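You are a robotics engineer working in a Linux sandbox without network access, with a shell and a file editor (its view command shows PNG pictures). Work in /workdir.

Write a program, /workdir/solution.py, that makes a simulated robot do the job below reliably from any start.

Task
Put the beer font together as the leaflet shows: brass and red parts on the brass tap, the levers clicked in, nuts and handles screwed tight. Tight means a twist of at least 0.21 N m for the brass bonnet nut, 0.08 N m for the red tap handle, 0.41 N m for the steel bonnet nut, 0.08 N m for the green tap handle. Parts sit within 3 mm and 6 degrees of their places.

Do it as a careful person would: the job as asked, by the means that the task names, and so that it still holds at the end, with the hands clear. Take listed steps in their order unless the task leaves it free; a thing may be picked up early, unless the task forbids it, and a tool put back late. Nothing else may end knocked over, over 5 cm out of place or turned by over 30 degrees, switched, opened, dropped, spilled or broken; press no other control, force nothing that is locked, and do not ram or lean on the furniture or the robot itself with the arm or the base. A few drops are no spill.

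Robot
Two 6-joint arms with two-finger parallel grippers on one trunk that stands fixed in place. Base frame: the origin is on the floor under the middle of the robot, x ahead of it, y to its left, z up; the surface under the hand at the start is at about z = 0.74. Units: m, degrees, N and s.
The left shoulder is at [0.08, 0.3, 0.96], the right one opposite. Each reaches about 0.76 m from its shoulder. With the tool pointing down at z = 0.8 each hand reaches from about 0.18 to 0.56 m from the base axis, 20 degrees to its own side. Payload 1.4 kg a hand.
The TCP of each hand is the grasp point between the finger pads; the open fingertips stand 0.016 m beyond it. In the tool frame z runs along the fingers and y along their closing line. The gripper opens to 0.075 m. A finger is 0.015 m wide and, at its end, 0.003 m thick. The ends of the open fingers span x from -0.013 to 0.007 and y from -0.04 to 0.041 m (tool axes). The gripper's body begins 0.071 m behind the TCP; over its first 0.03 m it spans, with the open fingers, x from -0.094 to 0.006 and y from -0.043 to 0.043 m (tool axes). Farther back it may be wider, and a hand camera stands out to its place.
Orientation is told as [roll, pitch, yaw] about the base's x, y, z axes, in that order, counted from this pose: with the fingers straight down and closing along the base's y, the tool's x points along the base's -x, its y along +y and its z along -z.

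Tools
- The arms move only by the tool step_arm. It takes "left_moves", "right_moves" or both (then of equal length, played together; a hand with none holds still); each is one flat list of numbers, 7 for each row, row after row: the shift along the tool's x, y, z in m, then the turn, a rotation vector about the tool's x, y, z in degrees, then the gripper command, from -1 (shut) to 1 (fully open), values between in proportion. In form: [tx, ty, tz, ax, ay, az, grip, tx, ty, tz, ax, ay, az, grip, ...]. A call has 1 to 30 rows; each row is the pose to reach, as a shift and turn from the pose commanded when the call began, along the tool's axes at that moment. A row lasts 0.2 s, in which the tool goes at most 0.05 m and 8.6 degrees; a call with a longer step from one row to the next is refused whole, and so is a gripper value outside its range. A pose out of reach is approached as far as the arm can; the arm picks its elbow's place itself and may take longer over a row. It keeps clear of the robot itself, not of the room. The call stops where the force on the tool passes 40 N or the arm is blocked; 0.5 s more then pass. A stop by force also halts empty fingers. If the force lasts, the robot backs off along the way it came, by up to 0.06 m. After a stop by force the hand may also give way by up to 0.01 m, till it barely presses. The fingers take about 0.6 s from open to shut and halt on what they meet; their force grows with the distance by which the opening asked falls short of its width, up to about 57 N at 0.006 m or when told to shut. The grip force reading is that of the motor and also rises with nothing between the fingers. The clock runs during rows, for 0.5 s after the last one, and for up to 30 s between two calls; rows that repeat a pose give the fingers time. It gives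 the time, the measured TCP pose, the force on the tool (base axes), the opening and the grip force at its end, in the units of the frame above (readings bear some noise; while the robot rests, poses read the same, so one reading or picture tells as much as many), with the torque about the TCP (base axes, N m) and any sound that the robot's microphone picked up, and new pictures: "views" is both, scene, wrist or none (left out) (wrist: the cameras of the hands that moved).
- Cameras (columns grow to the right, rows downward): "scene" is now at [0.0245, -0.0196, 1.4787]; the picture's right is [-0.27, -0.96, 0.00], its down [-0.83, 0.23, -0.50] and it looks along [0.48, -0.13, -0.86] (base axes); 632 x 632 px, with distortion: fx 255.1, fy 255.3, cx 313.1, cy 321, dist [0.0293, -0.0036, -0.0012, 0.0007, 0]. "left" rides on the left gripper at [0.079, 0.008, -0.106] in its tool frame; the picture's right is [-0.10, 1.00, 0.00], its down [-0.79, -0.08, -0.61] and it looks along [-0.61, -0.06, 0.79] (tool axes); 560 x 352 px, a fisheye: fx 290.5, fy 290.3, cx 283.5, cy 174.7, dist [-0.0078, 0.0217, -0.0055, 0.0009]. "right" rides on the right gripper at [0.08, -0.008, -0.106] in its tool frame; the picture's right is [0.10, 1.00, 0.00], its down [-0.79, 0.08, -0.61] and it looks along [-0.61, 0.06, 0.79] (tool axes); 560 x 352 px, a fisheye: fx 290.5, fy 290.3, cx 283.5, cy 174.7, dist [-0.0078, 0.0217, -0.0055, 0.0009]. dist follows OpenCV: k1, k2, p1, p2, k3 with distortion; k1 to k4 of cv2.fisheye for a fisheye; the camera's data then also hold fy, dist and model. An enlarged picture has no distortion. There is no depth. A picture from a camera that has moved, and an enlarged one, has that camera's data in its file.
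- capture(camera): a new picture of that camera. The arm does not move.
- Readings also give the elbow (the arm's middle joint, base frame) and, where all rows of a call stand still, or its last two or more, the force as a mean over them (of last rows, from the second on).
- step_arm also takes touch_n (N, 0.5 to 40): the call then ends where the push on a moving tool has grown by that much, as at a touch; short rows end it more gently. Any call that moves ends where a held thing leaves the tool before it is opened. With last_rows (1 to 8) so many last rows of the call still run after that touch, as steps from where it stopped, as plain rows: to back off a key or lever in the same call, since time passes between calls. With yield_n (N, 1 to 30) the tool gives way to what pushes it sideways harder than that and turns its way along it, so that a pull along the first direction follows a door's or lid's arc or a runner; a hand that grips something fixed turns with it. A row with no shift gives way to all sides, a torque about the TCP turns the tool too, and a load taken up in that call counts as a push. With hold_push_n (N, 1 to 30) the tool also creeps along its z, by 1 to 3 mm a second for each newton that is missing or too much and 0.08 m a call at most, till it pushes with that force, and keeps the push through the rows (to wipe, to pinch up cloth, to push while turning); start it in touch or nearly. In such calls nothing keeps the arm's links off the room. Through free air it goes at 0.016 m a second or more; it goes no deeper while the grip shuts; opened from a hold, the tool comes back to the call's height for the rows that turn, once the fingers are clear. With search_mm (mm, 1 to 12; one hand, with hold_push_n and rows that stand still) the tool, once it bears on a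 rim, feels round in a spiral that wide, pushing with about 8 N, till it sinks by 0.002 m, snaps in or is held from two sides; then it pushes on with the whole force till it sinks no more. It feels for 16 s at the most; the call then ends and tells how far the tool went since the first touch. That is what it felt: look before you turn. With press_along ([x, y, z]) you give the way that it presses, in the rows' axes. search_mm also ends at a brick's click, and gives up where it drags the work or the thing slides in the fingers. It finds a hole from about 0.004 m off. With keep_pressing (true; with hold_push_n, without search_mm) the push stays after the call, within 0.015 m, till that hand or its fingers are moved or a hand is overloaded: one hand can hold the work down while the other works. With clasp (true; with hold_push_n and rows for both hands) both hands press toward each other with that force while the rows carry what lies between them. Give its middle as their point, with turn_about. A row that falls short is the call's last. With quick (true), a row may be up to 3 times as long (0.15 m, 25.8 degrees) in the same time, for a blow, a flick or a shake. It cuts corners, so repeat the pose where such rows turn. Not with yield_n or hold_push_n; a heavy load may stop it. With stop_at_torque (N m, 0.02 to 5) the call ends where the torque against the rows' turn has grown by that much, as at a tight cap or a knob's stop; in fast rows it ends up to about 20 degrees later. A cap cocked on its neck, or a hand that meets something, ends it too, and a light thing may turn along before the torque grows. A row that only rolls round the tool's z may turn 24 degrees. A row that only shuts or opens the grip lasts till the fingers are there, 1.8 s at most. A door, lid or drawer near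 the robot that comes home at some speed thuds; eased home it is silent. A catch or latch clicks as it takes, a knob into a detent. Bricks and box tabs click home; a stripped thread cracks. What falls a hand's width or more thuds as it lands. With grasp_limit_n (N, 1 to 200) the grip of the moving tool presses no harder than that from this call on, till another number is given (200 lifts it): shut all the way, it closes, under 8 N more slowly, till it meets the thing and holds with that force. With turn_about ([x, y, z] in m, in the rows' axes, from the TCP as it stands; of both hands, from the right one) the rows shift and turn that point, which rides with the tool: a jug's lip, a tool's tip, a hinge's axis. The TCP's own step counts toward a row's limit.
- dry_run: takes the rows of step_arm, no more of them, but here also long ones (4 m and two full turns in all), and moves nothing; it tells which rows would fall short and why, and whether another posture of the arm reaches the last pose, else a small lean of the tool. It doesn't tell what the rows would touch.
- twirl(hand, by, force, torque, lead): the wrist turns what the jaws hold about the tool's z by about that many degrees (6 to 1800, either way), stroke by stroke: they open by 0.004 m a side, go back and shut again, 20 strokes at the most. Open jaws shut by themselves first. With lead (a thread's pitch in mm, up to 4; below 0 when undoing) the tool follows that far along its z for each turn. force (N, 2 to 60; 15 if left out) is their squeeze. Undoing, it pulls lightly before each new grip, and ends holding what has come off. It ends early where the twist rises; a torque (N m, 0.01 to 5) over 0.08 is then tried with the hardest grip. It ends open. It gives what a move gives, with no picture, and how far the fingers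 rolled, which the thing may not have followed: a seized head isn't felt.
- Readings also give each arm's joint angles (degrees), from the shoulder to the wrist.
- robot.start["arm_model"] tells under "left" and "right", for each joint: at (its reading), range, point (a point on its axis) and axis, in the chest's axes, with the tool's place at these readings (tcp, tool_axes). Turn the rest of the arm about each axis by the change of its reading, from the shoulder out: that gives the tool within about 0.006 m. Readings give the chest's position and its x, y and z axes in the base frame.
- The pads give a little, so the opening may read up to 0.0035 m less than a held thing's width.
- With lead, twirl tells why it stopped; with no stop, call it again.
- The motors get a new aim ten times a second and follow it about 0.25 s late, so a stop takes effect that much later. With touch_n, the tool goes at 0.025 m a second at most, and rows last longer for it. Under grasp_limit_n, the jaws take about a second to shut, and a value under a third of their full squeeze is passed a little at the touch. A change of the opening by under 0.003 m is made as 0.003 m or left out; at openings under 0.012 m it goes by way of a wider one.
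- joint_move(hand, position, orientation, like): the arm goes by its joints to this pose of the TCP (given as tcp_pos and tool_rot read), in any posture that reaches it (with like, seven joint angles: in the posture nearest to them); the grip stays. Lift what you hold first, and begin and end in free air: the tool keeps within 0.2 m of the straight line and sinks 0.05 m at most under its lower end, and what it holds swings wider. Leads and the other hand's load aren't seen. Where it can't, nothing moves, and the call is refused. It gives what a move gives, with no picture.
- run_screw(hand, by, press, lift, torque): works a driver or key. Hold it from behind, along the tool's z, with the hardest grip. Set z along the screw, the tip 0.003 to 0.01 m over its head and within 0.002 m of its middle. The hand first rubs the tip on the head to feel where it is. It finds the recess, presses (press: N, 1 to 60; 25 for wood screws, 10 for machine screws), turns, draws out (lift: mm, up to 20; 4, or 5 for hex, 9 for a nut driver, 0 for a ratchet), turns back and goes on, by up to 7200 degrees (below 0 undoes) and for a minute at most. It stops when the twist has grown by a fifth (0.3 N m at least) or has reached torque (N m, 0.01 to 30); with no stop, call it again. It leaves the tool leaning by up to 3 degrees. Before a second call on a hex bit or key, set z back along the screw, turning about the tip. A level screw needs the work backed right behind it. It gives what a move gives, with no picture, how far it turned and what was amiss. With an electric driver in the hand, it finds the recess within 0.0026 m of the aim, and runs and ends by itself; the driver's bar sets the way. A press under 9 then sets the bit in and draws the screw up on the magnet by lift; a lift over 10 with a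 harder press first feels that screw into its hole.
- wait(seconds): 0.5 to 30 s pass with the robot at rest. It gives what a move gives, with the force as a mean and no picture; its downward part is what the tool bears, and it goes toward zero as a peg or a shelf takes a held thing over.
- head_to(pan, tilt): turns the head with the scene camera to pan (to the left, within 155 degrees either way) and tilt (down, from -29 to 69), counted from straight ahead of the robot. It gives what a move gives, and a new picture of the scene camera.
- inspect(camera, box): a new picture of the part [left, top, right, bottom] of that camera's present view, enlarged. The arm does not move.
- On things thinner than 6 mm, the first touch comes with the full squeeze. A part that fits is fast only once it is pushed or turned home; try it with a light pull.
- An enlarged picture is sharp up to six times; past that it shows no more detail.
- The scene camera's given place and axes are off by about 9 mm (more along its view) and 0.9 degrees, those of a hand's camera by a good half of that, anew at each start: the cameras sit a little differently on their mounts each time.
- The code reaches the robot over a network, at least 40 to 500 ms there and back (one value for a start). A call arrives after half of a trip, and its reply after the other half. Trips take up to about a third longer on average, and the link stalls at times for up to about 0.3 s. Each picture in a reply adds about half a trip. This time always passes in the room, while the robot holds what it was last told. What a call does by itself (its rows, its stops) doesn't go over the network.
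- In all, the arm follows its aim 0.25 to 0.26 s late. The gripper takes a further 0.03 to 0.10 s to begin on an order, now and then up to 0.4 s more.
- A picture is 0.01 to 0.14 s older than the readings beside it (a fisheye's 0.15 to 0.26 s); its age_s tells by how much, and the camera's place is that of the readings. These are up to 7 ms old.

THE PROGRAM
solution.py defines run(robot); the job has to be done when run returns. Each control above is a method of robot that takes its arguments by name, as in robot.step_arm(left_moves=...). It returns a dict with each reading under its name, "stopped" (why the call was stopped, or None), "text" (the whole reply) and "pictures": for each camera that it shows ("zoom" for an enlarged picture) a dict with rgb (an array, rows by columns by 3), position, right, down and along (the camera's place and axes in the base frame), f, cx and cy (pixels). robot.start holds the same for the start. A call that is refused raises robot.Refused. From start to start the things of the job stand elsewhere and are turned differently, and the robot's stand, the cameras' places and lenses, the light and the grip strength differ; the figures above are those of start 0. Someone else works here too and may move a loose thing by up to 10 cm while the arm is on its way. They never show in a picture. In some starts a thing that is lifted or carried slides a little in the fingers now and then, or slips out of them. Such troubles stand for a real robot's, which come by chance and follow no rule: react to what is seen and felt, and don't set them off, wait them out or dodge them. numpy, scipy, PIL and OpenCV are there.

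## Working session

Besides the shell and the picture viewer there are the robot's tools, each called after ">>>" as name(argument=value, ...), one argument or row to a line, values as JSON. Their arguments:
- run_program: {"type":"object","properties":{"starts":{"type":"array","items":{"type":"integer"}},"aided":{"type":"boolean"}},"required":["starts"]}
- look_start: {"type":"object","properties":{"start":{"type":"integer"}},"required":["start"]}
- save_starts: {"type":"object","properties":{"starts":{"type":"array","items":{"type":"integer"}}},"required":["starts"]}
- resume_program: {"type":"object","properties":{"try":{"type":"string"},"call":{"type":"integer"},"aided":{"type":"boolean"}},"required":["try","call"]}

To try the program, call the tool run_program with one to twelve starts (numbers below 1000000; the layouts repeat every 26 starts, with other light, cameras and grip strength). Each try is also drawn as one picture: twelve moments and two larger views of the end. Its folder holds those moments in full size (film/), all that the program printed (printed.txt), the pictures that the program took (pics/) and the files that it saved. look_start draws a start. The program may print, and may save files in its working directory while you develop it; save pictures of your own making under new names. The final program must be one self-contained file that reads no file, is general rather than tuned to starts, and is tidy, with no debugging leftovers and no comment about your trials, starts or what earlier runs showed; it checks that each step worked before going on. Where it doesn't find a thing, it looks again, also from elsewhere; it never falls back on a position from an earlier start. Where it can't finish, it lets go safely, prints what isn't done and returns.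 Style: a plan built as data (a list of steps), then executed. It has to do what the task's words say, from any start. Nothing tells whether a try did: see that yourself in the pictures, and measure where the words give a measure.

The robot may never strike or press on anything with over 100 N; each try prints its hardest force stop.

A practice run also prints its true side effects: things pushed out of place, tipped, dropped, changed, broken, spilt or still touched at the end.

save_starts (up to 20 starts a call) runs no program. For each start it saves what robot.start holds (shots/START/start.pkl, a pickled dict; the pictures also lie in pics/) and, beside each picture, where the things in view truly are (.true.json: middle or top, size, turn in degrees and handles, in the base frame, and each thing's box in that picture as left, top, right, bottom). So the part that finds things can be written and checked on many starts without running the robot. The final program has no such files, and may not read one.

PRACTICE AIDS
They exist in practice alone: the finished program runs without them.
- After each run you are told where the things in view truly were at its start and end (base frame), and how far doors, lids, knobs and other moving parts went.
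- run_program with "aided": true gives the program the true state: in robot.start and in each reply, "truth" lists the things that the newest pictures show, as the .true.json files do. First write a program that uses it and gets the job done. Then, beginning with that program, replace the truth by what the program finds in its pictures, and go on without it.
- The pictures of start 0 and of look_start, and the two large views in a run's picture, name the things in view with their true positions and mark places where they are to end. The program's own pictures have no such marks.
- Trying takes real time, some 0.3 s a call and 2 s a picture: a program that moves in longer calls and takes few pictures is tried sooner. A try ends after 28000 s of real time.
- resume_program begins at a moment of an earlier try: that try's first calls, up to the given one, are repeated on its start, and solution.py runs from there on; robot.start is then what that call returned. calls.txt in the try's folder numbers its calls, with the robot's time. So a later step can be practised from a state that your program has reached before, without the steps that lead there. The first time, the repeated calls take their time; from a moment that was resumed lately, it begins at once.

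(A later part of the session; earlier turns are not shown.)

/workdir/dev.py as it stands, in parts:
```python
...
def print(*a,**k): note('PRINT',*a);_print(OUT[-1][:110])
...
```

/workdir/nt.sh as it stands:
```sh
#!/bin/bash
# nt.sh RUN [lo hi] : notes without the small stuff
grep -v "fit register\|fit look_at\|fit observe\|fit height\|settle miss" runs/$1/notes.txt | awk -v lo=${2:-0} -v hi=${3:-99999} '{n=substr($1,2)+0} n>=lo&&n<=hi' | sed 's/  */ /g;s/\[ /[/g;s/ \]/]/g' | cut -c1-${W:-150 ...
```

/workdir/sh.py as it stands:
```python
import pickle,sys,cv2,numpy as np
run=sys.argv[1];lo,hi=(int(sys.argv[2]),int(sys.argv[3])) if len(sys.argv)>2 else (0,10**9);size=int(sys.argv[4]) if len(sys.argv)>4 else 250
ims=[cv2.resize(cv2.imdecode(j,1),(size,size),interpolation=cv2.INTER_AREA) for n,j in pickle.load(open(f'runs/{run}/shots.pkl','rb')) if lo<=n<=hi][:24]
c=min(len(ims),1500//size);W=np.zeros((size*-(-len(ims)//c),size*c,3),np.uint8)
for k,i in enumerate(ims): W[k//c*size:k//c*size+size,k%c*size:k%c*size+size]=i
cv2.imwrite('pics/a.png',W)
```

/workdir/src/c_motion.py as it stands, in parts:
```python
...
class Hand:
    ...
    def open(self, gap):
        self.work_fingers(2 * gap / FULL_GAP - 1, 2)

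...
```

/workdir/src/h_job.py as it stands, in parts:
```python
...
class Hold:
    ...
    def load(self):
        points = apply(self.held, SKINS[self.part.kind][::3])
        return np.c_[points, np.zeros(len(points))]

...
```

```bash
cd /workdir && W=200 ./nt.sh 059_start25 379 520 | grep -v survey; python3 - <<'X'
import pickle,numpy as np
L=pickle.load(open('runs/059_start25/log.pkl','rb'))
last=None
for i,d in enumerate(L):
    for t in d.get('truth',[]):
        if t['name'] in('brass collar',):
            if t['centre']!=last: print(i,d['clock'],d['call'],t)
            last=t['centre']
X
python3 sh.py 059_start25 380 520 300
```

```text
[380] on tap -8.3 (-8.0) score 0.55 true [0.578, 0.072, 0.977] yaw 12.0 tilt 0
[380] PRINT The brass nut stood a twist of 0.45 N m.
[380] STEP 7 fit the brass collar clock 698.0 cpu 132
[380] way brass collar left tap m 0.96 w 20 at [598.3 115.6 749.7] take head -80 lean 53 side 0 leave head -30 lean 53 side 0
[385] fit spot_on_bench 0.26 d [-0.4 6.3 -3.1] r [0. 0. 0.] 0.2s
[385] fit spot_on_bench 0.25 d [-0.4 6.3 -3.2] r [0. 0. 0.] 0.1s
[385] fit spot_on_bench 0.18 d [-3.4 -0.1 -0.7] r [0. 0. 3.5] 0.1s
[385] fit spot_on_bench 0.15 d [-2.7 0.5 -0.3] r [0. 0. -2.] 0.1s
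[385] fit spot_on_bench 0.09 d [-0.5 -1.6 0.7] r [-0. 0. -0.1] 0.1s
[385] fit spot_on_bench 0.10 d [1. 0.9 -0.6] r [-0. 0. 0.5] 0.1s
[385] fit spot_on_bench 0.11 d [1.8 1.4 -0.8] r [0. -0. -0.2] 0.1s
[385] fit spot_on_bench 0.08 d [1.7 1.1 -1.] r [-0. 0. -0.5] 0.1s
[385] fit spot_on_bench 0.08 d [-2.8 5.6 -3.1] r [0. 0. 2.5] 0.1s
[385] fit spot_on_bench 0.12 d [-2.4 6.8 -3.9] r [-0. -0. -0.7] 0.1s
[385] fit spot_on_bench 0.18 d [-0.4 7.1 -3.9] r [0. -0. 3.2] 0.1s
[385] fit spot_on_bench 0.17 d [0. 7.3 -3.8] r [0. -0. -3.4] 0.1s
[385] fit spot_on_bench 0.10 d [1.5 6.6 -3.5] r [-0. 0. -0.3] 0.1s
[385] fit spot_on_bench 0.08 d [2.3 6.9 -3.4] r [0. 0. -3.] 0.1s
[385] fit spot_on_bench 0.06 d [4. 6.4 -3.2] r [0. -0. -2.] 0.1s
[385] fit spot_on_bench 0.10 d [-0.2 0.9 -0.6] r [0. -0. 0.2] 0.1s
[385] fit spot_on_bench 0.11 d [-2.8 -1.5 0.7] r [-0. 0. -0.9] 0.1s
[385] fit spot_on_bench 0.18 d [-3.2 -1.9 1.5] r [0. 0. 3.4] 0.1s
[385] fit spot_on_bench 0.13 d [-2.4 0.4 -0.2] r [-0. 0. 1.3] 0.1s
[385] fit spot_on_bench 0.12 d [-1. 0.6 -0.] r [0. -0. 0.4] 0.1s
[385] fit spot_on_bench 0.06 d [-0.4 0.6 0.1] r [0. -0. 0.5] 0.1s
[385] fit spot_on_bench 0.08 d [0.5 1.2 -0.5] r [-0. -0. 2.] 0.1s
[385] fit spot_on_bench 0.09 d [-4.5 8.3 -4.2] r [0. -0. 1.7] 0.1s
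[385] fit spot_on_bench 0.13 d [-3.1 8. -4.8] r [0. -0. -0.2] 0.1s
[385] fit spot_on_bench 0.17 d [-2.1 7.6 -5.5] r [-0. 0. -1.1] 0.1s
[385] fit spot_on_bench 0.12 d [-0.6 5.8 -3.9] r [0. -0. 1.] 0.1s
[385] fit spot_on_bench 0.13 d [0.7 6.2 -3.1] r [-0. -0. 1.8] 0.1s
[385] fit spot_on_bench 0.14 d [1.4 5.9 -3.2] r [0. 0. -0.2] 0.1s
[385] fit spot_on_bench 0.11 d [1.3 7. -2.9] r [-0. -0. -3.8] 0.1s
[385] fit spot_on_bench 0.09 d [0.9 1. -0.9] r [-0. -0. -1.6] 0.1s
[385] fit spot_on_bench 0.08 d [-0. 1.8 -0.8] r [0. 0. -1.] 0.1s
[385] fit spot_on_bench 0.08 d [-4.4 -0.9 -0.3] r [0. -0. 3.2] 0.1s
[385] fit spot_on_bench 0.30 d [-0.2 7.2 -4.] r [0. 0. 0.] 0.1s
[392] fit spot_on_bench 0.24 d [-0.2 -2.4 0.8] r [0. 0. 0.] 0.2s
[392] fit spot_on_bench 0.29 d [1.3 -3.9 0.9] r [0. 0. 0.] 0.1s
[392] fit spot_on_bench 0.24 d [-1.9 -1.2 -1.4] r [-0. 0. -3.4] 0.1s
[392] fit spot_on_bench 0.22 d [-2.1 -0.5 -0.8] r [-0. 0. -0.9] 0.1s
[392] fit spot_on_bench 0.19 d [-2.4 0.2 -0.3] r [-0. 0. -5.4] 0.1s
[392] fit spot_on_bench 0.18 d [-4.7 -0.1 0.4] r [-0. 0. -1.3] 0.1s
[392] fit spot_on_bench 0.18 d [-4. -0.6 -0.2] r [0. 0. -2.9] 0.1s
[392] fit spot_on_bench 0.19 d [-2.7 0. -0.9] r [0. -0. 1.5] 0.1s
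[392] fit spot_on_bench 0.17 d [-1.8 1.8 -1.4] r [0. -0. 2.9] 0.1s
[392] fit spot_on_bench 0.17 d [-2.3 1.2 -1.6] r [-0. -0. 1.4] 0.1s
[392] fit spot_on_bench 0.18 d [-2.6 0.6 -1.8] r [0. 0. 0.5] 0.1s
[392] fit spot_on_bench 0.19 d [-4.7 0.7 -0.6] r [-0. 0. 0.3] 0.1s
[392] fit spot_on_bench 0.20 d [-3.6 -0.3 -1.1] r [0. 0. 0.2] 0.1s
[392] fit spot_on_bench 0.21 d [-4.6 -0.3 -1.3] r [0. 0. 3.6] 0.1s
[392] fit spot_on_bench 0.22 d [-4.3 -0.6 -1.3] r [-0. 0. -2.1] 0.1s
[392] fit spot_on_bench 0.24 d [-3.7 -0.9 -1.8] r [-0. 0. 2.1] 0.1s
[392] fit spot_on_bench 0.30 d [-3.4 -1.4 -1.8] r [-0. 0. -1.] 0.1s
[392] fit spot_on_bench 0.21 d [-3.5 -0.8 -1.4] r [-0. -0. -1.6] 0.1s
[392] fit spot_on_bench 0.17 d [-4.1 -0.7 -0.9] r [-0. -0. -0.6] 0.1s
[392] fit spot_on_bench 0.19 d [-3.9 -1.2 -0.9] r [0. -0. -2.4] 0.1s
[392] fit spot_on_bench 0.22 d [-5.1 -1.4 -0.7] r [0. 0. -3.5] 0.1s
[392] fit spot_on_bench 0.22 d [-3.5 -1.2 -0.8] r [0. 0. -1.6] 0.1s
[392] fit spot_on_bench 0.20 d [-3.6 0. -0.] r [-0. -0. -0.1] 0.1s
[392] fit spot_on_bench 0.13 d [-3.9 2.4 -1.] r [-0. 0. 1.4] 0.1s
[392] fit spot_on_bench 0.13 d [-3.4 1.3 -0.4] r [0. -0. 0.7] 0.1s
[392] fit spot_on_bench 0.21 d [-4.2 -1.6 -0.3] r [0. -0. 3.4] 0.1s
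[392] fit spot_on_bench 0.23 d [-3.7 -0.9 -0.3] r [0. 0. 2.2] 0.1s
[392] fit spot_on_bench 0.24 d [-2.9 -1.9 -1.1] r [0. 0. -0.5] 0.1s
[392] fit spot_on_bench 0.23 d [-3.8 -1.2 -0.2] r [0. 0. 2.2] 0.1s
[392] fit spot_on_bench 0.28 d [-1.7 -1.8 -1.8] r [-0. 0. 1.2] 0.1s
[392] fit spot_on_bench 0.33 d [-1.7 -1.9 -1.9] r [0. -0. 2.8] 0.1s
[392] fit spot_on_bench 0.32 d [-2.6 -1.2 -0.9] r [-0. 0. -1.1] 0.1s
[392] fit spot_on_bench 0.24 d [-0.2 -2.4 0.8] r [0. 0. 0.] 0.1s
[392] PRINT fit the brass collar: no hand can take it
[403] loose brass collar head [598.3 115.6 749.7] t0 0.64 [744.8 72. 750.5] t90 0.24 [722.7 57.1 750.5] t90 0.22 [747.5 48.8 750.5] t90 0.21
[403] STEP 7 fit the brass collar clock 739.4 cpu 182
[408] fit spot_on_bench 0.29 d [-1.8 4.8 -1.] r [0. 0. 0.] 0.2s
[408] fit spot_on_bench 0.29 d [-1.8 4.8 -1.] r [0. 0. 0.] 0.1s
[408] fit spot_on_bench 0.22 d [-4.9 9.5 -3.3] r [0. -0. -0.5] 0.1s
[408] fit spot_on_bench 0.18 d [-5.2 8.5 -3.5] r [-0. -0. -3.] 0.1s
[408] fit spot_on_bench 0.17 d [-6. 8.3 -3.4] r [-0. 0. -2.1] 0.1s
[408] fit spot_on_bench 0.19 d [-5.7 8.1 -3.7] r [0. 0. -2.6] 0.1s
[408] fit spot_on_bench 0.21 d [-6.2 8.6 -3.3] r [0. 0. 3.2] 0.1s
[408] fit spot_on_bench 0.21 d [-5.7 12.2 -2.8] r [0. -0. 3.6] 0.1s
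[408] fit spot_on_bench 0.23 d [-5.9 11.1 -3.2] r [-0. 0. 2.5] 0.1s
[408] fit spot_on_bench 0.23 d [-6.6 10.6 -3.] r [0. 0. 1.8] 0.1s
[408] fit spot_on_bench 0.09 d [-4.4 1.9 -1.4] r [-0. 0. 3.3] 0.1s
[408] fit spot_on_bench 0.12 d [-3.8 2.4 -1.3] r [-0. -0. 0.8] 0.1s
[408] fit spot_on_bench 0.16 d [-2.5 3.1 -0.8] r [-0. -0. 4.1] 0.1s
[408] fit spot_on_bench 0.21 d [-1.1 4.1 -0.8] r [0. -0. 1.7] 0.1s
[408] fit spot_on_bench 0.22 d [0.7 4.4 -1.5] r [-0. -0. 0.2] 0.1s
[408] fit spot_on_bench 0.18 d [1.3 5.1 -1.1] r [-0. 0. -1.5] 0.1s
[408] fit spot_on_bench 0.12 d [1.3 5.8 -0.4] r [0. -0. -4.3] 0.1s
[408] fit spot_on_bench 0.24 d [-5.7 8.6 -3.3] r [-0. 0. 0.6] 0.1s
[408] fit spot_on_bench 0.19 d [-6.2 8. -3.7] r [0. -0. -0.6] 0.1s
[408] fit spot_on_bench 0.20 d [-7. 7.2 -3.8] r [0. -0. -2.1] 0.1s
[408] fit spot_on_bench 0.20 d [-5.9 8.1 -3.7] r [-0. -0. -2.4] 0.1s
[408] fit spot_on_bench 0.20 d [-6.7 8. -3.4] r [0. -0. 6.2] 0.1s
[408] fit spot_on_bench 0.13 d [-4.3 10.7 -3.3] r [0. -0. -1.1] 0.1s
[408] fit spot_on_bench 0.19 d [-7. 8.3 -3.] r [0. -0. 1.5] 0.1s
[408] fit spot_on_bench 0.19 d [-6.5 8.3 -3.2] r [-0. -0. -0.3] 0.1s
[408] fit spot_on_bench 0.22 d [-6.4 8.3 -3.2] r [0. 0. -0.9] 0.1s
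[408] fit spot_on_bench 0.20 d [-5.9 7.2 -4.] r [-0. -0. -2.2] 0.1s
[408] fit spot_on_bench 0.21 d [-4.5 7.1 -4.5] r [-0. 0. 0.1] 0.1s
[408] fit spot_on_bench 0.22 d [-4.9 7.7 -4.] r [0. -0. -0.] 0.1s
[408] fit spot_on_bench 0.25 d [-3.9 7.8 -3.3] r [0. 0. -2.4] 0.1s
[408] fit spot_on_bench 0.22 d [-6.1 9. -2.9] r [0. 0. -0.3] 0.1s
[408] fit spot_on_bench 0.16 d [1.4 6.8 -1.3] r [-0. 0. -3.3] 0.1s
[408] fit spot_on_bench 0.21 d [-3.1 6.6 -0.7] r [0. 0. 0.] 0.1s
[408] way brass collar left tap m 0.80 w 20 at [599.7 116.9 745.1] take head -80 lean 47 side 0 leave head -30 lean 47 side 0
[413] fit spot_on_bench 0.30 d [-1.9 0.7 -0.4] r [0. 0. 0.] 0.2s
[413] fit spot_on_bench 0.30 d [-1.9 0.3 -0.6] r [0. 0. 0.] 0.1s
[413] fit spot_on_bench 0.11 d [-0.1 4.9 -2.6] r [0. -0. -5.6] 0.1s
[413] fit spot_on_bench 0.16 d [-3.9 4.6 -2.9] r [-0. 0. 6.7] 0.1s
[413] fit spot_on_bench 0.17 d [-3.2 4.2 -3.1] r [-0. -0. 1.5] 0.1s
[413] fit spot_on_bench 0.20 d [-2.1 4.9 -3.3] r [-0. -0. 3.4] 0.1s
[413] fit spot_on_bench 0.23 d [-1.5 5.4 -3.7] r [-0. -0. 1.5] 0.1s
[413] fit spot_on_bench 0.18 d [-1.8 5.6 -3.7] r [0. 0. -2.6] 0.1s
[413] fit spot_on_bench 0.10 d [-3.9 0.5 -0.4] r [0. 0. 3.5] 0.1s
[413] fit spot_on_bench 0.17 d [-3.1 0.4 -0.6] r [0. 0. 3.2] 0.1s
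[413] fit spot_on_bench 0.19 d [-1.5 1. -0.5] r [-0. 0. 2.] 0.1s
[413] fit spot_on_bench 0.18 d [-0.3 1.1 -0.6] r [0. -0. -0.6] 0.1s
[413] fit spot_on_bench 0.13 d [0.7 1.3 -0.6] r [0. 0. -2.6] 0.1s
[413] fit spot_on_bench 0.12 d [3.1 1. -0.5] r [-0. -0. -1.1] 0.1s
[413] fit spot_on_bench 0.19 d [-3.4 6.1 -3.4] r [-0. 0. -0.6] 0.1s
[413] fit spot_on_bench 0.16 d [-2.5 4.1 -3.3] r [-0. -0. 0.6] 0.1s
[413] fit spot_on_bench 0.15 d [-3.7 4.3 -3.9] r [0. -0. -1.3] 0.1s
[413] fit spot_on_bench 0.14 d [-0.4 5.3 -2.9] r [0. -0. -4.1] 0.1s
[413] fit spot_on_bench 0.13 d [-4.2 4.5 -2.7] r [-0. 0. 7.] 0.1s
[413] fit spot_on_bench 0.14 d [-4.2 5.7 -3.2] r [0. 0. 4.1] 0.1s
[413] fit spot_on_bench 0.19 d [-3. 5.1 -3.3] r [0. -0. 4.3] 0.1s
[413] fit spot_on_bench 0.19 d [-2.7 5.8 -3.2] r [-0. 0. 1.] 0.1s
[413] fit spot_on_bench 0.19 d [-2.6 2.8 -4.] r [-0. 0. -2.3] 0.1s
[413] fit spot_on_bench 0.15 d [-2.6 3.3 -3.7] r [-0. -0. 0.5] 0.1s
[413] fit spot_on_bench 0.18 d [-2.4 3. -3.] r [0. -0. 0.3] 0.1s
[413] fit spot_on_bench 0.21 d [-2. 3.3 -4.] r [-0. 0. -2.4] 0.1s
[413] fit spot_on_bench 0.21 d [-2.4 3.5 -3.6] r [-0. 0. -2.] 0.1s
[413] fit spot_on_bench 0.16 d [-2.4 3.3 -2.6] r [-0. 0. 1.3] 0.1s
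[413] fit spot_on_bench 0.18 d [-1.7 3.8 -3.8] r [-0. 0. -1.3] 0.1s
[413] fit spot_on_bench 0.16 d [-1.9 6.8 -2.9] r [-0. 0. -3.1] 0.1s
[413] fit spot_on_bench 0.15 d [-1.5 4.7 -3.4] r [0. -0. -2.1] 0.1s
[413] fit spot_on_bench 0.13 d [-4.7 5.8 -3.] r [-0. -0. -2.2] 0.1s
[413] fit spot_on_bench 0.36 d [-1.9 1.3 -1.1] r [0. 0. 0.] 0.1s
[419] fit spot_on_bench 0.24 d [1.6 -1.4 0.1] r [0. 0. 0.] 0.2s
[419] fit spot_on_bench 0.30 d [2.3 -2.6 1.2] r [0. 0. 0.] 0.1s
[419] fit spot_on_bench 0.25 d [-1. -0. -1.1] r [0. -0. -2.8] 0.1s
[419] fit spot_on_bench 0.22 d [-1. 0.8 -0.7] r [-0. -0. 0.1] 0.1s
[419] fit spot_on_bench 0.17 d [-1.4 1.3 -0.3] r [-0. 0. -4.9] 0.1s
[419] fit spot_on_bench 0.17 d [-3.1 0.7 -0.] r [0. -0. -1.4] 0.1s
[419] fit spot_on_bench 0.18 d [-3. 0.5 -0.1] r [-0. -0. -2.2] 0.1s
[419] fit spot_on_bench 0.19 d [-0.9 1.3 -1.2] r [0. 0. -0.6] 0.1s
[419] fit spot_on_bench 0.18 d [-0.6 2.7 -1.5] r [-0. 0. 3.6] 0.1s
[419] fit spot_on_bench 0.16 d [-1.6 2.4 -1.2] r [0. -0. 1.1] 0.1s
[419] fit spot_on_bench 0.17 d [-1.4 1.7 -1.8] r [-0. 0. -0.2] 0.1s
[419] fit spot_on_bench 0.19 d [-3.5 1.6 -0.8] r [0. -0. 2.7] 0.1s
[419] fit spot_on_bench 0.19 d [-2.9 1.1 -0.8] r [-0. -0. -0.9] 0.1s
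[419] fit spot_on_bench 0.21 d [-4.4 1.1 -0.3] r [0. 0. 2.] 0.1s
[419] fit spot_on_bench 0.22 d [-2.5 -0. -2.] r [0. 0. 0.9] 0.1s
[419] fit spot_on_bench 0.27 d [-2.1 -0.2 -2.1] r [0. 0. 3.7] 0.1s
[419] fit spot_on_bench 0.29 d [-2.2 -0.3 -1.9] r [0. 0. -2.] 0.1s
[419] fit spot_on_bench 0.22 d [-2.4 0.3 -1.6] r [0. -0. -3.9] 0.1s
[419] fit spot_on_bench 0.19 d [-2.7 0.9 -0.4] r [0. -0. -2.3] 0.1s
[419] fit spot_on_bench 0.22 d [-4.7 -0.5 -0.5] r [-0. 0. 1.2] 0.1s
[419] fit spot_on_bench 0.21 d [-3.9 -0.4 -0.7] r [0. -0. -3.6] 0.1s
[419] fit spot_on_bench 0.21 d [-2. -0.3 -1.2] r [-0. -0. -1.8] 0.1s
[419] fit spot_on_bench 0.20 d [-1.9 1.1 -0.4] r [0. -0. -1.4] 0.1s
[419] fit spot_on_bench 0.14 d [-3.1 3.7 -0.8] r [0. 0. 1.8] 0.1s
[419] fit spot_on_bench 0.12 d [-3.3 3. -1.] r [0. 0. -2.] 0.1s
[419] fit spot_on_bench 0.21 d [-3.2 -0.4 -0.2] r [-0. -0. 4.] 0.1s
[419] fit spot_on_bench 0.22 d [-2.5 0.1 -0.5] r [-0. 0. 2.6] 0.1s
[419] fit spot_on_bench 0.23 d [-1.9 -0.7 -1.] r [-0. -0. -0.6] 0.1s
[419] fit spot_on_bench 0.21 d [-1.4 -0.2 -1.] r [-0. 0. 0.8] 0.1s
[419] fit spot_on_bench 0.26 d [-0.7 -0.7 -1.6] r [0. 0. 3.5] 0.1s
[419] fit spot_on_bench 0.31 d [-0.5 -1. -1.8] r [-0. 0. 1.4] 0.1s
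[419] fit spot_on_bench 0.33 d [-0.9 -0.5 -1.4] r [0. 0. -2.6] 0.1s
[419] fit spot_on_bench 0.24 d [1.6 -1.4 0.1] r [0. 0. 0.] 0.1s
[419] PRINT fit the brass collar: no hand can take it
[430] loose brass collar head [598.3 115.6 749.7] t0 0.64 [744.5 72.1 750.5] t90 0.25 [722.7 57.1 750.5] t90 0.23 [735.5 47.5 750.5] t90 0.21
[430] STEP 7 fit the brass collar clock 814.0 cpu 232
[437] loose brass collar hand [600.1 119.2 745.] t180 0.64
[445] loose brass collar hand 
[453] loose brass collar hand 
[461] loose brass collar hand [745.7 -344.1 750.5] t90 0.18 [745.8 -343.3 750.5] t90 0.18
[461] PRINT fit the brass collar: it is not found
[472] loose brass collar head [598.2 115.7 749.7] t0 0.64 [744.8 72.2 750.5] t90 0.24 [722.6 57.1 750.5] t90 0.23 [735.5 47.5 750.5] t90 0.21
[472] STEP 7 fit the brass collar clock 898.0 cpu 284
[477] fit spot_on_bench 0.29 d [-1.7 4.7 -1.2] r [0. 0. 0.] 0.2s
[477] fit spot_on_bench 0.29 d [-1.7 4.7 -1.2] r [0. 0. 0.] 0.1s
[477] fit spot_on_bench 0.21 d [-5.1 9.8 -3.1] r [0. -0. 0.1] 0.1s
[477] fit spot_on_bench 0.18 d [-5.1 8.7 -3.4] r [-0. 0. -4.4] 0.1s
[477] fit spot_on_bench 0.16 d [-6.1 8.6 -3.2] r [0. 0. -1.8] 0.1s
[477] fit spot_on_bench 0.18 d [-6.2 8.7 -3.1] r [-0. -0. -0.9] 0.1s
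[477] fit spot_on_bench 0.19 d [-6.3 8.7 -3.1] r [0. 0. 3.3] 0.1s
[477] fit spot_on_bench 0.20 d [-5.7 12.3 -2.7] r [-0. 0. 3.8] 0.1s
[477] fit spot_on_bench 0.21 d [-6. 11.4 -3.] r [0. -0. 1.6] 0.1s
[477] fit spot_on_bench 0.27 d [-6.6 10.5 -3.] r [-0. -0. 1.9] 0.1s
[477] fit spot_on_bench 0.10 d [-4.3 1.6 -1.4] r [-0. -0. 4.2] 0.1s
[477] fit spot_on_bench 0.15 d [-3.8 1.2 -1.2] r [0. -0. 1.1] 0.1s
[477] fit spot_on_bench 0.16 d [-2.9 3.2 -0.3] r [0. -0. 1.9] 0.1s
[477] fit spot_on_bench 0.21 d [-0.9 4. -0.8] r [-0. -0. 2.1] 0.1s
[477] fit spot_on_bench 0.23 d [0.5 4.9 -1.] r [-0. 0. 0.3] 0.1s
[477] fit spot_on_bench 0.22 d [1.2 5.9 -1.] r [-0. -0. -4.8] 0.1s
[477] fit spot_on_bench 0.10 d [1.3 5.7 -1.1] r [-0. -0. -3.3] 0.1s
[477] fit spot_on_bench 0.23 d [-5.8 8.8 -3.2] r [0. 0. -0.4] 0.1s
[477] fit spot_on_bench 0.19 d [-6.2 8.2 -3.6] r [0. 0. -1.5] 0.1s
[477] fit spot_on_bench 0.19 d [-7.2 7. -4.] r [-0. -0. -0.6] 0.1s
[477] fit spot_on_bench 0.19 d [-5.9 8. -3.6] r [-0. -0. -1.5] 0.1s
[477] fit spot_on_bench 0.17 d [-7. 8.6 -2.9] r [0. -0. 3.5] 0.1s
[477] fit spot_on_bench 0.11 d [-4.3 10.7 -3.] r [0. -0. -1.6] 0.1s
[477] fit spot_on_bench 0.20 d [-6.9 8.1 -3.2] r [0. 0. 1.] 0.1s
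[477] fit spot_on_bench 0.23 d [-6.6 9.2 -2.7] r [0. 0. 3.3] 0.1s
[477] fit spot_on_bench 0.21 d [-6.3 8.2 -3.2] r [0. -0. -0.3] 0.1s
[477] fit spot_on_bench 0.20 d [-4.8 7.4 -4.1] r [-0. -0. -1.4] 0.1s
[477] fit spot_on_bench 0.20 d [-4.6 7.4 -4.1] r [0. -0. -2.] 0.1s
[477] fit spot_on_bench 0.22 d [-5.1 8.2 -3.7] r [-0. 0. 1.3] 0.1s
[477] fit spot_on_bench 0.23 d [-5.5 8.2 -3.5] r [-0. 0. -0.3] 0.1s
[477] fit spot_on_bench 0.23 d [-5.8 8.5 -3.] r [0. 0. -2.8] 0.1s
[477] fit spot_on_bench 0.15 d [1.8 6.7 -1.3] r [-0. -0. -2.8] 0.1s
[477] fit spot_on_bench 0.23 d [-3.3 6.7 -0.6] r [0. 0. 0.] 0.1s
[477] way brass collar left REGRASP m 0.40 w 20 at [599.7 116.8 744.9] take head -80 lean 40 side 0 leave head -70 lean 40 side 0
[482] fit spot_on_bench 0.33 d [-1.9 0.2 0.1] r [0. 0. 0.] 0.1s
[482] fit spot_on_bench 0.34 d [-1.9 0.5 0.2] r [0. 0. 0.] 0.1s
[482] fit spot_on_bench 0.15 d [0.2 3.8 -2.8] r [-0. -0. -6.2] 0.1s
[482] fit spot_on_bench 0.19 d [-4. 5.5 -1.7] r [-0. -0. 5.3] 0.1s
[482] fit spot_on_bench 0.22 d [-0.9 5.1 -2.8] r [-0. -0. 4.3] 0.1s
[482] fit spot_on_bench 0.26 d [-1.9 5.4 -2.4] r [-0. 0. 2.9] 0.1s
[482] fit spot_on_bench 0.25 d [-1.2 5.3 -2.9] r [0. -0. -1.5] 0.1s
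[482] fit spot_on_bench 0.21 d [-1.7 5.1 -2.9] r [-0. 0. -2.1] 0.1s
[482] fit spot_on_bench 0.14 d [-3.5 -0.6 0.1] r [-0. 0. 6.5] 0.1s
[482] fit spot_on_bench 0.18 d [-2. -2.5 0.3] r [-0. 0. 4.4] 0.1s
[482] fit spot_on_bench 0.19 d [-1.2 -2.5 0.] r [0. 0. 0.9] 0.1s
[482] fit spot_on_bench 0.19 d [-0.2 -1.9 0.4] r [0. -0. -0.9] 0.1s
[482] fit spot_on_bench 0.16 d [-0. -1.6 0.5] r [0. 0. -6.4] 0.1s
[482] fit spot_on_bench 0.13 d [-0.1 0.8 -0.] r [0. -0. -4.5] 0.1s
[482] fit spot_on_bench 0.21 d [-3. 5.8 -2.2] r [0. -0. -1.9] 0.1s
[482] fit spot_on_bench 0.21 d [-3.2 5. -2.6] r [-0. 0. -2.5] 0.1s
[482] fit spot_on_bench 0.21 d [-4.1 4.4 -3.] r [-0. 0. -3.7] 0.1s
[482] fit spot_on_bench 0.15 d [-0.2 5.5 -1.8] r [0. 0. -4.1] 0.1s
[482] fit spot_on_bench 0.19 d [-4.3 4. -2.5] r [0. -0. 6.8] 0.1s
[482] fit spot_on_bench 0.18 d [-0.9 6.3 -2.] r [0. 0. 0.4] 0.1s
[482] fit spot_on_bench 0.25 d [-3.1 4.7 -2.3] r [-0. -0. 5.2] 0.1s
[482] fit spot_on_bench 0.23 d [-2.6 4.7 -2.2] r [0. -0. 4.3] 0.1s
[482] fit spot_on_bench 0.20 d [-2.7 3.8 -2.6] r [-0. 0. -2.7] 0.1s
[482] fit spot_on_bench 0.23 d [-2.3 3. -3.1] r [-0. 0. 0.] 0.1s
[482] fit spot_on_bench 0.34 d [-1.9 1.5 -3.9] r [0. -0. 2.2] 0.1s
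[482] fit spot_on_bench 0.32 d [-1.9 2.8 -3.6] r [-0. 0. -0.1] 0.1s
[482] fit spot_on_bench 0.34 d [-1.9 1.8 -3.9] r [0. 0. -2.7] 0.1s
[482] fit spot_on_bench 0.25 d [-1.8 2.1 -3.5] r [0. -0. -2.8] 0.1s
[482] fit spot_on_bench 0.21 d [-1.7 4.3 -2.6] r [0. 0. -0.9] 0.1s
[482] fit spot_on_bench 0.20 d [-1.8 4.9 -2.2] r [-0. -0. -3.6] 0.1s
[482] fit spot_on_bench 0.18 d [-1.3 4.4 -2.2] r [0. 0. -1.9] 0.1s
[482] fit spot_on_bench 0.16 d [-3.2 5.4 -2.2] r [0. 0. -0.2] 0.1s
[482] fit spot_on_bench 0.41 d [-1.7 0.6 -1.4] r [0. 0. 0.] 0.1s
[488] fit spot_on_bench 0.22 d [0.5 -0.7 0.9] r [0. 0. 0.] 0.1s
[488] fit spot_on_bench 0.29 d [2.1 -2.1 0.9] r [0. 0. 0.] 0.1s
[488] fit spot_on_bench 0.28 d [-1.7 0.5 -1.] r [-0. 0. -4.6] 0.1s
[488] fit spot_on_bench 0.22 d [-1.2 1.1 -1.1] r [-0. -0. 1.3] 0.1s
[488] fit spot_on_bench 0.20 d [-1.5 1.4 -0.7] r [-0. 0. -6.2] 0.1s
[488] fit spot_on_bench 0.16 d [-3.3 0.9 -0.4] r [0. 0. -0.8] 0.1s
[488] fit spot_on_bench 0.18 d [-3.3 0.9 -0.3] r [-0. 0. -0.6] 0.1s
[488] fit spot_on_bench 0.20 d [-2.1 1.5 -1.] r [0. -0. 2.9] 0.1s
[488] fit spot_on_bench 0.17 d [-1.1 3.2 -1.4] r [0. 0. 1.9] 0.1s
[488] fit spot_on_bench 0.18 d [-1.1 3.1 -1.8] r [0. -0. -1.3] 0.1s
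[488] fit spot_on_bench 0.18 d [-2. 2.2 -1.9] r [0. -0. 2.2] 0.1s
[488] fit spot_on_bench 0.20 d [-3.8 2. -0.9] r [-0. -0. 4.4] 0.1s
[488] fit spot_on_bench 0.21 d [-3.5 1.8 -0.9] r [-0. -0. -2.5] 0.1s
[488] fit spot_on_bench 0.21 d [-4.1 1.2 -1.1] r [-0. -0. 0.4] 0.1s
[488] fit spot_on_bench 0.23 d [-3.8 1. -1.4] r [0. 0. -1.] 0.1s
[488] fit spot_on_bench 0.27 d [-2. -0. -2.7] r [0. 0. 4.] 0.1s
[488] fit spot_on_bench 0.29 d [-2.4 0. -2.2] r [0. 0. -1.3] 0.1s
[488] fit spot_on_bench 0.25 d [-2.8 0.8 -1.8] r [0. 0. -4.4] 0.1s
[488] fit spot_on_bench 0.18 d [-3.4 1.5 -0.1] r [0. -0. -0.5] 0.1s
[488] fit spot_on_bench 0.18 d [-3.5 0.3 -0.9] r [-0. -0. 2.2] 0.1s
[488] fit spot_on_bench 0.24 d [-4.6 0.3 -0.7] r [0. 0. -2.1] 0.1s
[488] fit spot_on_bench 0.19 d [-3.5 0.2 -0.6] r [-0. 0. -4.] 0.1s
[488] fit spot_on_bench 0.20 d [-2.6 0.9 -0.6] r [0. 0. 2.9] 0.1s
[488] fit spot_on_bench 0.13 d [-3.5 3.9 -1.] r [0. 0. 2.9] 0.1s
[488] fit spot_on_bench 0.12 d [-3.5 4.3 -0.8] r [0. -0. -4.6] 0.1s
[488] fit spot_on_bench 0.20 d [-3.4 -0.1 -0.5] r [-0. -0. 3.3] 0.1s
[488] fit spot_on_bench 0.21 d [-2.9 0.5 -0.5] r [-0. -0. 3.4] 0.1s
[488] fit spot_on_bench 0.23 d [-2.1 -0.3 -1.1] r [-0. -0. -0.2] 0.1s
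[488] fit spot_on_bench 0.22 d [-2.4 0.4 -0.8] r [0. 0. 0.1] 0.1s
[488] fit spot_on_bench 0.25 d [-1.2 -0.2 -1.6] r [0. -0. 3.3] 0.1s
[488] fit spot_on_bench 0.33 d [-0.5 -0.5 -2.2] r [-0. -0. 1.6] 0.1s
[488] fit spot_on_bench 0.35 d [-1.3 0.1 -1.5] r [0. 0. -0.4] 0.1s
[488] fit spot_on_bench 0.22 d [0.5 -0.7 0.9] r [0. 0. 0.] 0.1s
[488] PRINT fit the brass collar: no hand can take it
[499] loose brass collar head [598.3 115.6 749.7] t0 0.64 [744.5 72.1 750.5] t90 0.25 [736.6 50.3 750.5] t90 0.20 [735.6 47.4 750.5] t90 0.20
[499] STEP 7 fit the brass collar clock 972.0 cpu 327
[504] fit spot_on_bench 0.28 d [-1.6 3.8 -1.2] r [0. 0. 0.] 0.2s
[504] fit spot_on_bench 0.28 d [-1.6 3.8 -1.2] r [0. 0. 0.] 0.1s
[504] fit spot_on_bench 0.23 d [-5.5 9.5 -2.8] r [-0. 0. -0.2] 0.1s
[504] fit spot_on_bench 0.20 d [-5.5 7.9 -3.4] r [-0. -0. -2.3] 0.1s
[504] fit spot_on_bench 0.19 d [-6.3 7.9 -3.1] r [0. 0. -2.4] 0.1s
[504] fit spot_on_bench 0.19 d [-6.4 8. -3.1] r [0. 0. -4.3] 0.1s
[504] fit spot_on_bench 0.17 d [-5.7 8.7 -3.2] r [0. -0. 1.9] 0.1s
[504] fit spot_on_bench 0.21 d [-5.8 11.7 -2.7] r [-0. -0. 3.5] 0.1s
[504] fit spot_on_bench 0.23 d [-6.2 10.7 -3.] r [0. 0. 2.1] 0.1s
[504] fit spot_on_bench 0.22 d [-6.7 10.1 -2.9] r [0. -0. 0.6] 0.1s
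[504] fit spot_on_bench 0.11 d [-4.6 1.6 -1.1] r [-0. 0. 3.4] 0.1s
[504] fit spot_on_bench 0.11 d [-3.1 1.3 -1.8] r [-0. 0. 1.] 0.1s
[504] fit spot_on_bench 0.15 d [-2.2 2.6 -1.] r [-0. 0. 1.7] 0.1s
[504] fit spot_on_bench 0.20 d [-0.9 3.5 -0.8] r [-0. 0. 2.2] 0.1s
[504] fit spot_on_bench 0.23 d [0.4 4. -1.1] r [0. -0. -0.7] 0.1s
[504] fit spot_on_bench 0.21 d [1.1 5.1 -1.] r [-0. 0. -5.1] 0.1s
[504] fit spot_on_bench 0.12 d [1.6 5.2 -1.] r [0. 0. -4.6] 0.1s
[504] fit spot_on_bench 0.24 d [-5.7 8. -3.4] r [-0. 0. -0.8] 0.1s
[504] fit spot_on_bench 0.19 d [-6.8 7.9 -3.2] r [0. 0. 0.5] 0.1s
[504] fit spot_on_bench 0.21 d [-7.3 7. -3.6] r [0. 0. -2.5] 0.1s
[504] fit spot_on_bench 0.19 d [-6.8 8.2 -2.9] r [0. -0. -3.] 0.1s
[504] fit spot_on_bench 0.18 d [-7.1 7.7 -3.1] r [0. 0. 4.9] 0.1s
[504] fit spot_on_bench 0.11 d [-4.9 10.1 -3.2] r [0. -0. 2.5] 0.1s
[504] fit spot_on_bench 0.19 d [-6.8 7.2 -3.4] r [-0. -0. 3.3] 0.1s
[504] fit spot_on_bench 0.20 d [-6.3 7.4 -3.4] r [-0. 0. -1.1] 0.1s
[504] fit spot_on_bench 0.22 d [-6.2 7.7 -3.2] r [0. 0. -2.3] 0.1s
[504] fit spot_on_bench 0.20 d [-5.1 7. -3.7] r [0. 0. -1.1] 0.1s
[504] fit spot_on_bench 0.21 d [-4.8 6.8 -4.] r [-0. -0. -0.3] 0.1s
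[504] fit spot_on_bench 0.24 d [-5.3 7.5 -3.8] r [0. -0. 1.4] 0.1s
[504] fit spot_on_bench 0.26 d [-4.1 7. -3.2] r [0. 0. -4.5] 0.1s
[504] fit spot_on_bench 0.22 d [-5.8 7.8 -3.1] r [0. -0. -2.3] 0.1s
[504] fit spot_on_bench 0.15 d [1.9 6. -1.4] r [-0. 0. -2.1] 0.1s
[504] fit spot_on_bench 0.21 d [-2.9 5.4 -1.2] r [0. 0. 0.] 0.1s
[504] way brass collar left tap m 0.17 w 20 at [599. 116.7 745.8] take head -80 lean 53 side 0 leave head -30 lean 53 side 0
[509] fit spot_on_bench 0.25 d [-1.2 2.8 0.2] r [0. 0. 0.] 0.1s
[509] fit spot_on_bench 0.26 d [-1.2 3.2 0.2] r [0. 0. 0.] 0.1s
[509] fit spot_on_bench 0.19 d [-4.1 -5.9 3.3] r [0. -0. 4.1] 0.1s
[509] fit spot_on_bench 0.18 d [-3.5 6.1 -4.2] r [-0. -0. 6.1] 0.1s
[509] fit spot_on_bench 0.16 d [-2.9 6.9 -4.1] r [0. 0. -0.1] 0.1s
[509] fit spot_on_bench 0.15 d [-1.2 8.9 -4.1] r [-0. -0. 2.2] 0.1s
[509] fit spot_on_bench 0.16 d [-1. 7.1 -4.5] r [0. -0. 0.] 0.1s
[509] fit spot_on_bench 0.07 d [-0. -2.4 1.2] r [-0. -0. 2.] 0.1s
[509] fit spot_on_bench 0.07 d [-3.5 -0.3 -0.5] r [0. -0. 2.3] 0.1s
[509] fit spot_on_bench 0.13 d [-1.4 0.6 -0.8] r [0. 0. 5.9] 0.1s
[509] fit spot_on_bench 0.16 d [-0.9 1.2 -1.] r [0. 0. 2.] 0.1s
[509] fit spot_on_bench 0.16 d [-0.8 1.8 -0.7] r [0. 0. -4.6] 0.1s
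[509] fit spot_on_bench 0.08 d [0.8 -0.3 0.5] r [-0. 0. -0.2] 0.1s
[509] fit spot_on_bench 0.10 d [0.1 -2.6 1.2] r [-0. 0. -0.5] 0.1s
[509] fit spot_on_bench 0.10 d [-0.9 -3.7 2.4] r [0. 0. -1.1] 0.1s
[509] fit spot_on_bench 0.16 d [-3.2 6.8 -4.4] r [0. 0. -2.1] 0.1s
[509] fit spot_on_bench 0.12 d [-2.9 -4.8 2.3] r [-0. 0. 2.7] 0.1s
[509] fit spot_on_bench 0.21 d [-5.3 7.8 -4.2] r [0. -0. -3.3] 0.1s
[509] fit spot_on_bench 0.18 d [-3.9 6.1 -4.4] r [0. 0. 6.6] 0.1s
[509] fit spot_on_bench 0.18 d [-3.4 5.3 -4.6] r [-0. 0. 0.2] 0.1s
[509] fit spot_on_bench 0.16 d [-2.8 5.5 -4.6] r [0. -0. 2.] 0.1s
[509] fit spot_on_bench 0.19 d [-2.2 4.7 -4.8] r [0. 0. -0.7] 0.1s
[509] fit spot_on_bench 0.08 d [-3.6 4.4 -2.2] r [-0. 0. 2.5] 0.1s
[509] fit spot_on_bench 0.11 d [-3.8 3.6 -1.9] r [0. -0. 0.3] 0.1s
[509] fit spot_on_bench 0.17 d [-2.3 2.3 -2.9] r [-0. -0. 1.7] 0.1s
[509] fit spot_on_bench 0.24 d [-1.4 2.4 -3.6] r [0. 0. 0.5] 0.1s
[509] fit spot_on_bench 0.15 d [-0.3 3. -3.3] r [-0. 0. -2.5] 0.1s
[509] fit spot_on_bench 0.12 d [0.4 -0.4 -0.6] r [0. 0. -0.2] 0.1s
[509] fit spot_on_bench 0.09 d [1.6 -1.4 1.2] r [-0. 0. -2.7] 0.1s
[509] fit spot_on_bench 0.09 d [0.6 -2.6 1.1] r [0. -0. -0.7] 0.1s
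[509] fit spot_on_bench 0.23 d [-1. 7.8 -4.] r [-0. -0. -6.7] 0.1s
[509] fit spot_on_bench 0.14 d [-4. 7.1 -4.2] r [0. 0. -0.8] 0.1s
[509] fit spot_on_bench 0.26 d [-1.1 2.1 -1.5] r [0. 0. 0.] 0.1s
[509] PRINT fit the brass collar: it is not where it was seen
[520] loose brass collar head [601.8 116.6 745.] t0 0.64 [744.5 72. 750.5] t90 0.25 [722.7 57.1 750.5] t90 0.23 [735.6 47.4 750.5] t90 0.21
[520] STEP 7 fit the brass collar clock 1030.3 cpu 368
0 0.8 joint_move {'name': 'brass collar', 'centre': [0.597, 0.145, 0.748], 'size': [0.021, 0.021, 0.01], 'yaw': 127.0, 'tilt': 19, 'foot_top_z': [0.739, 0.757]}
```

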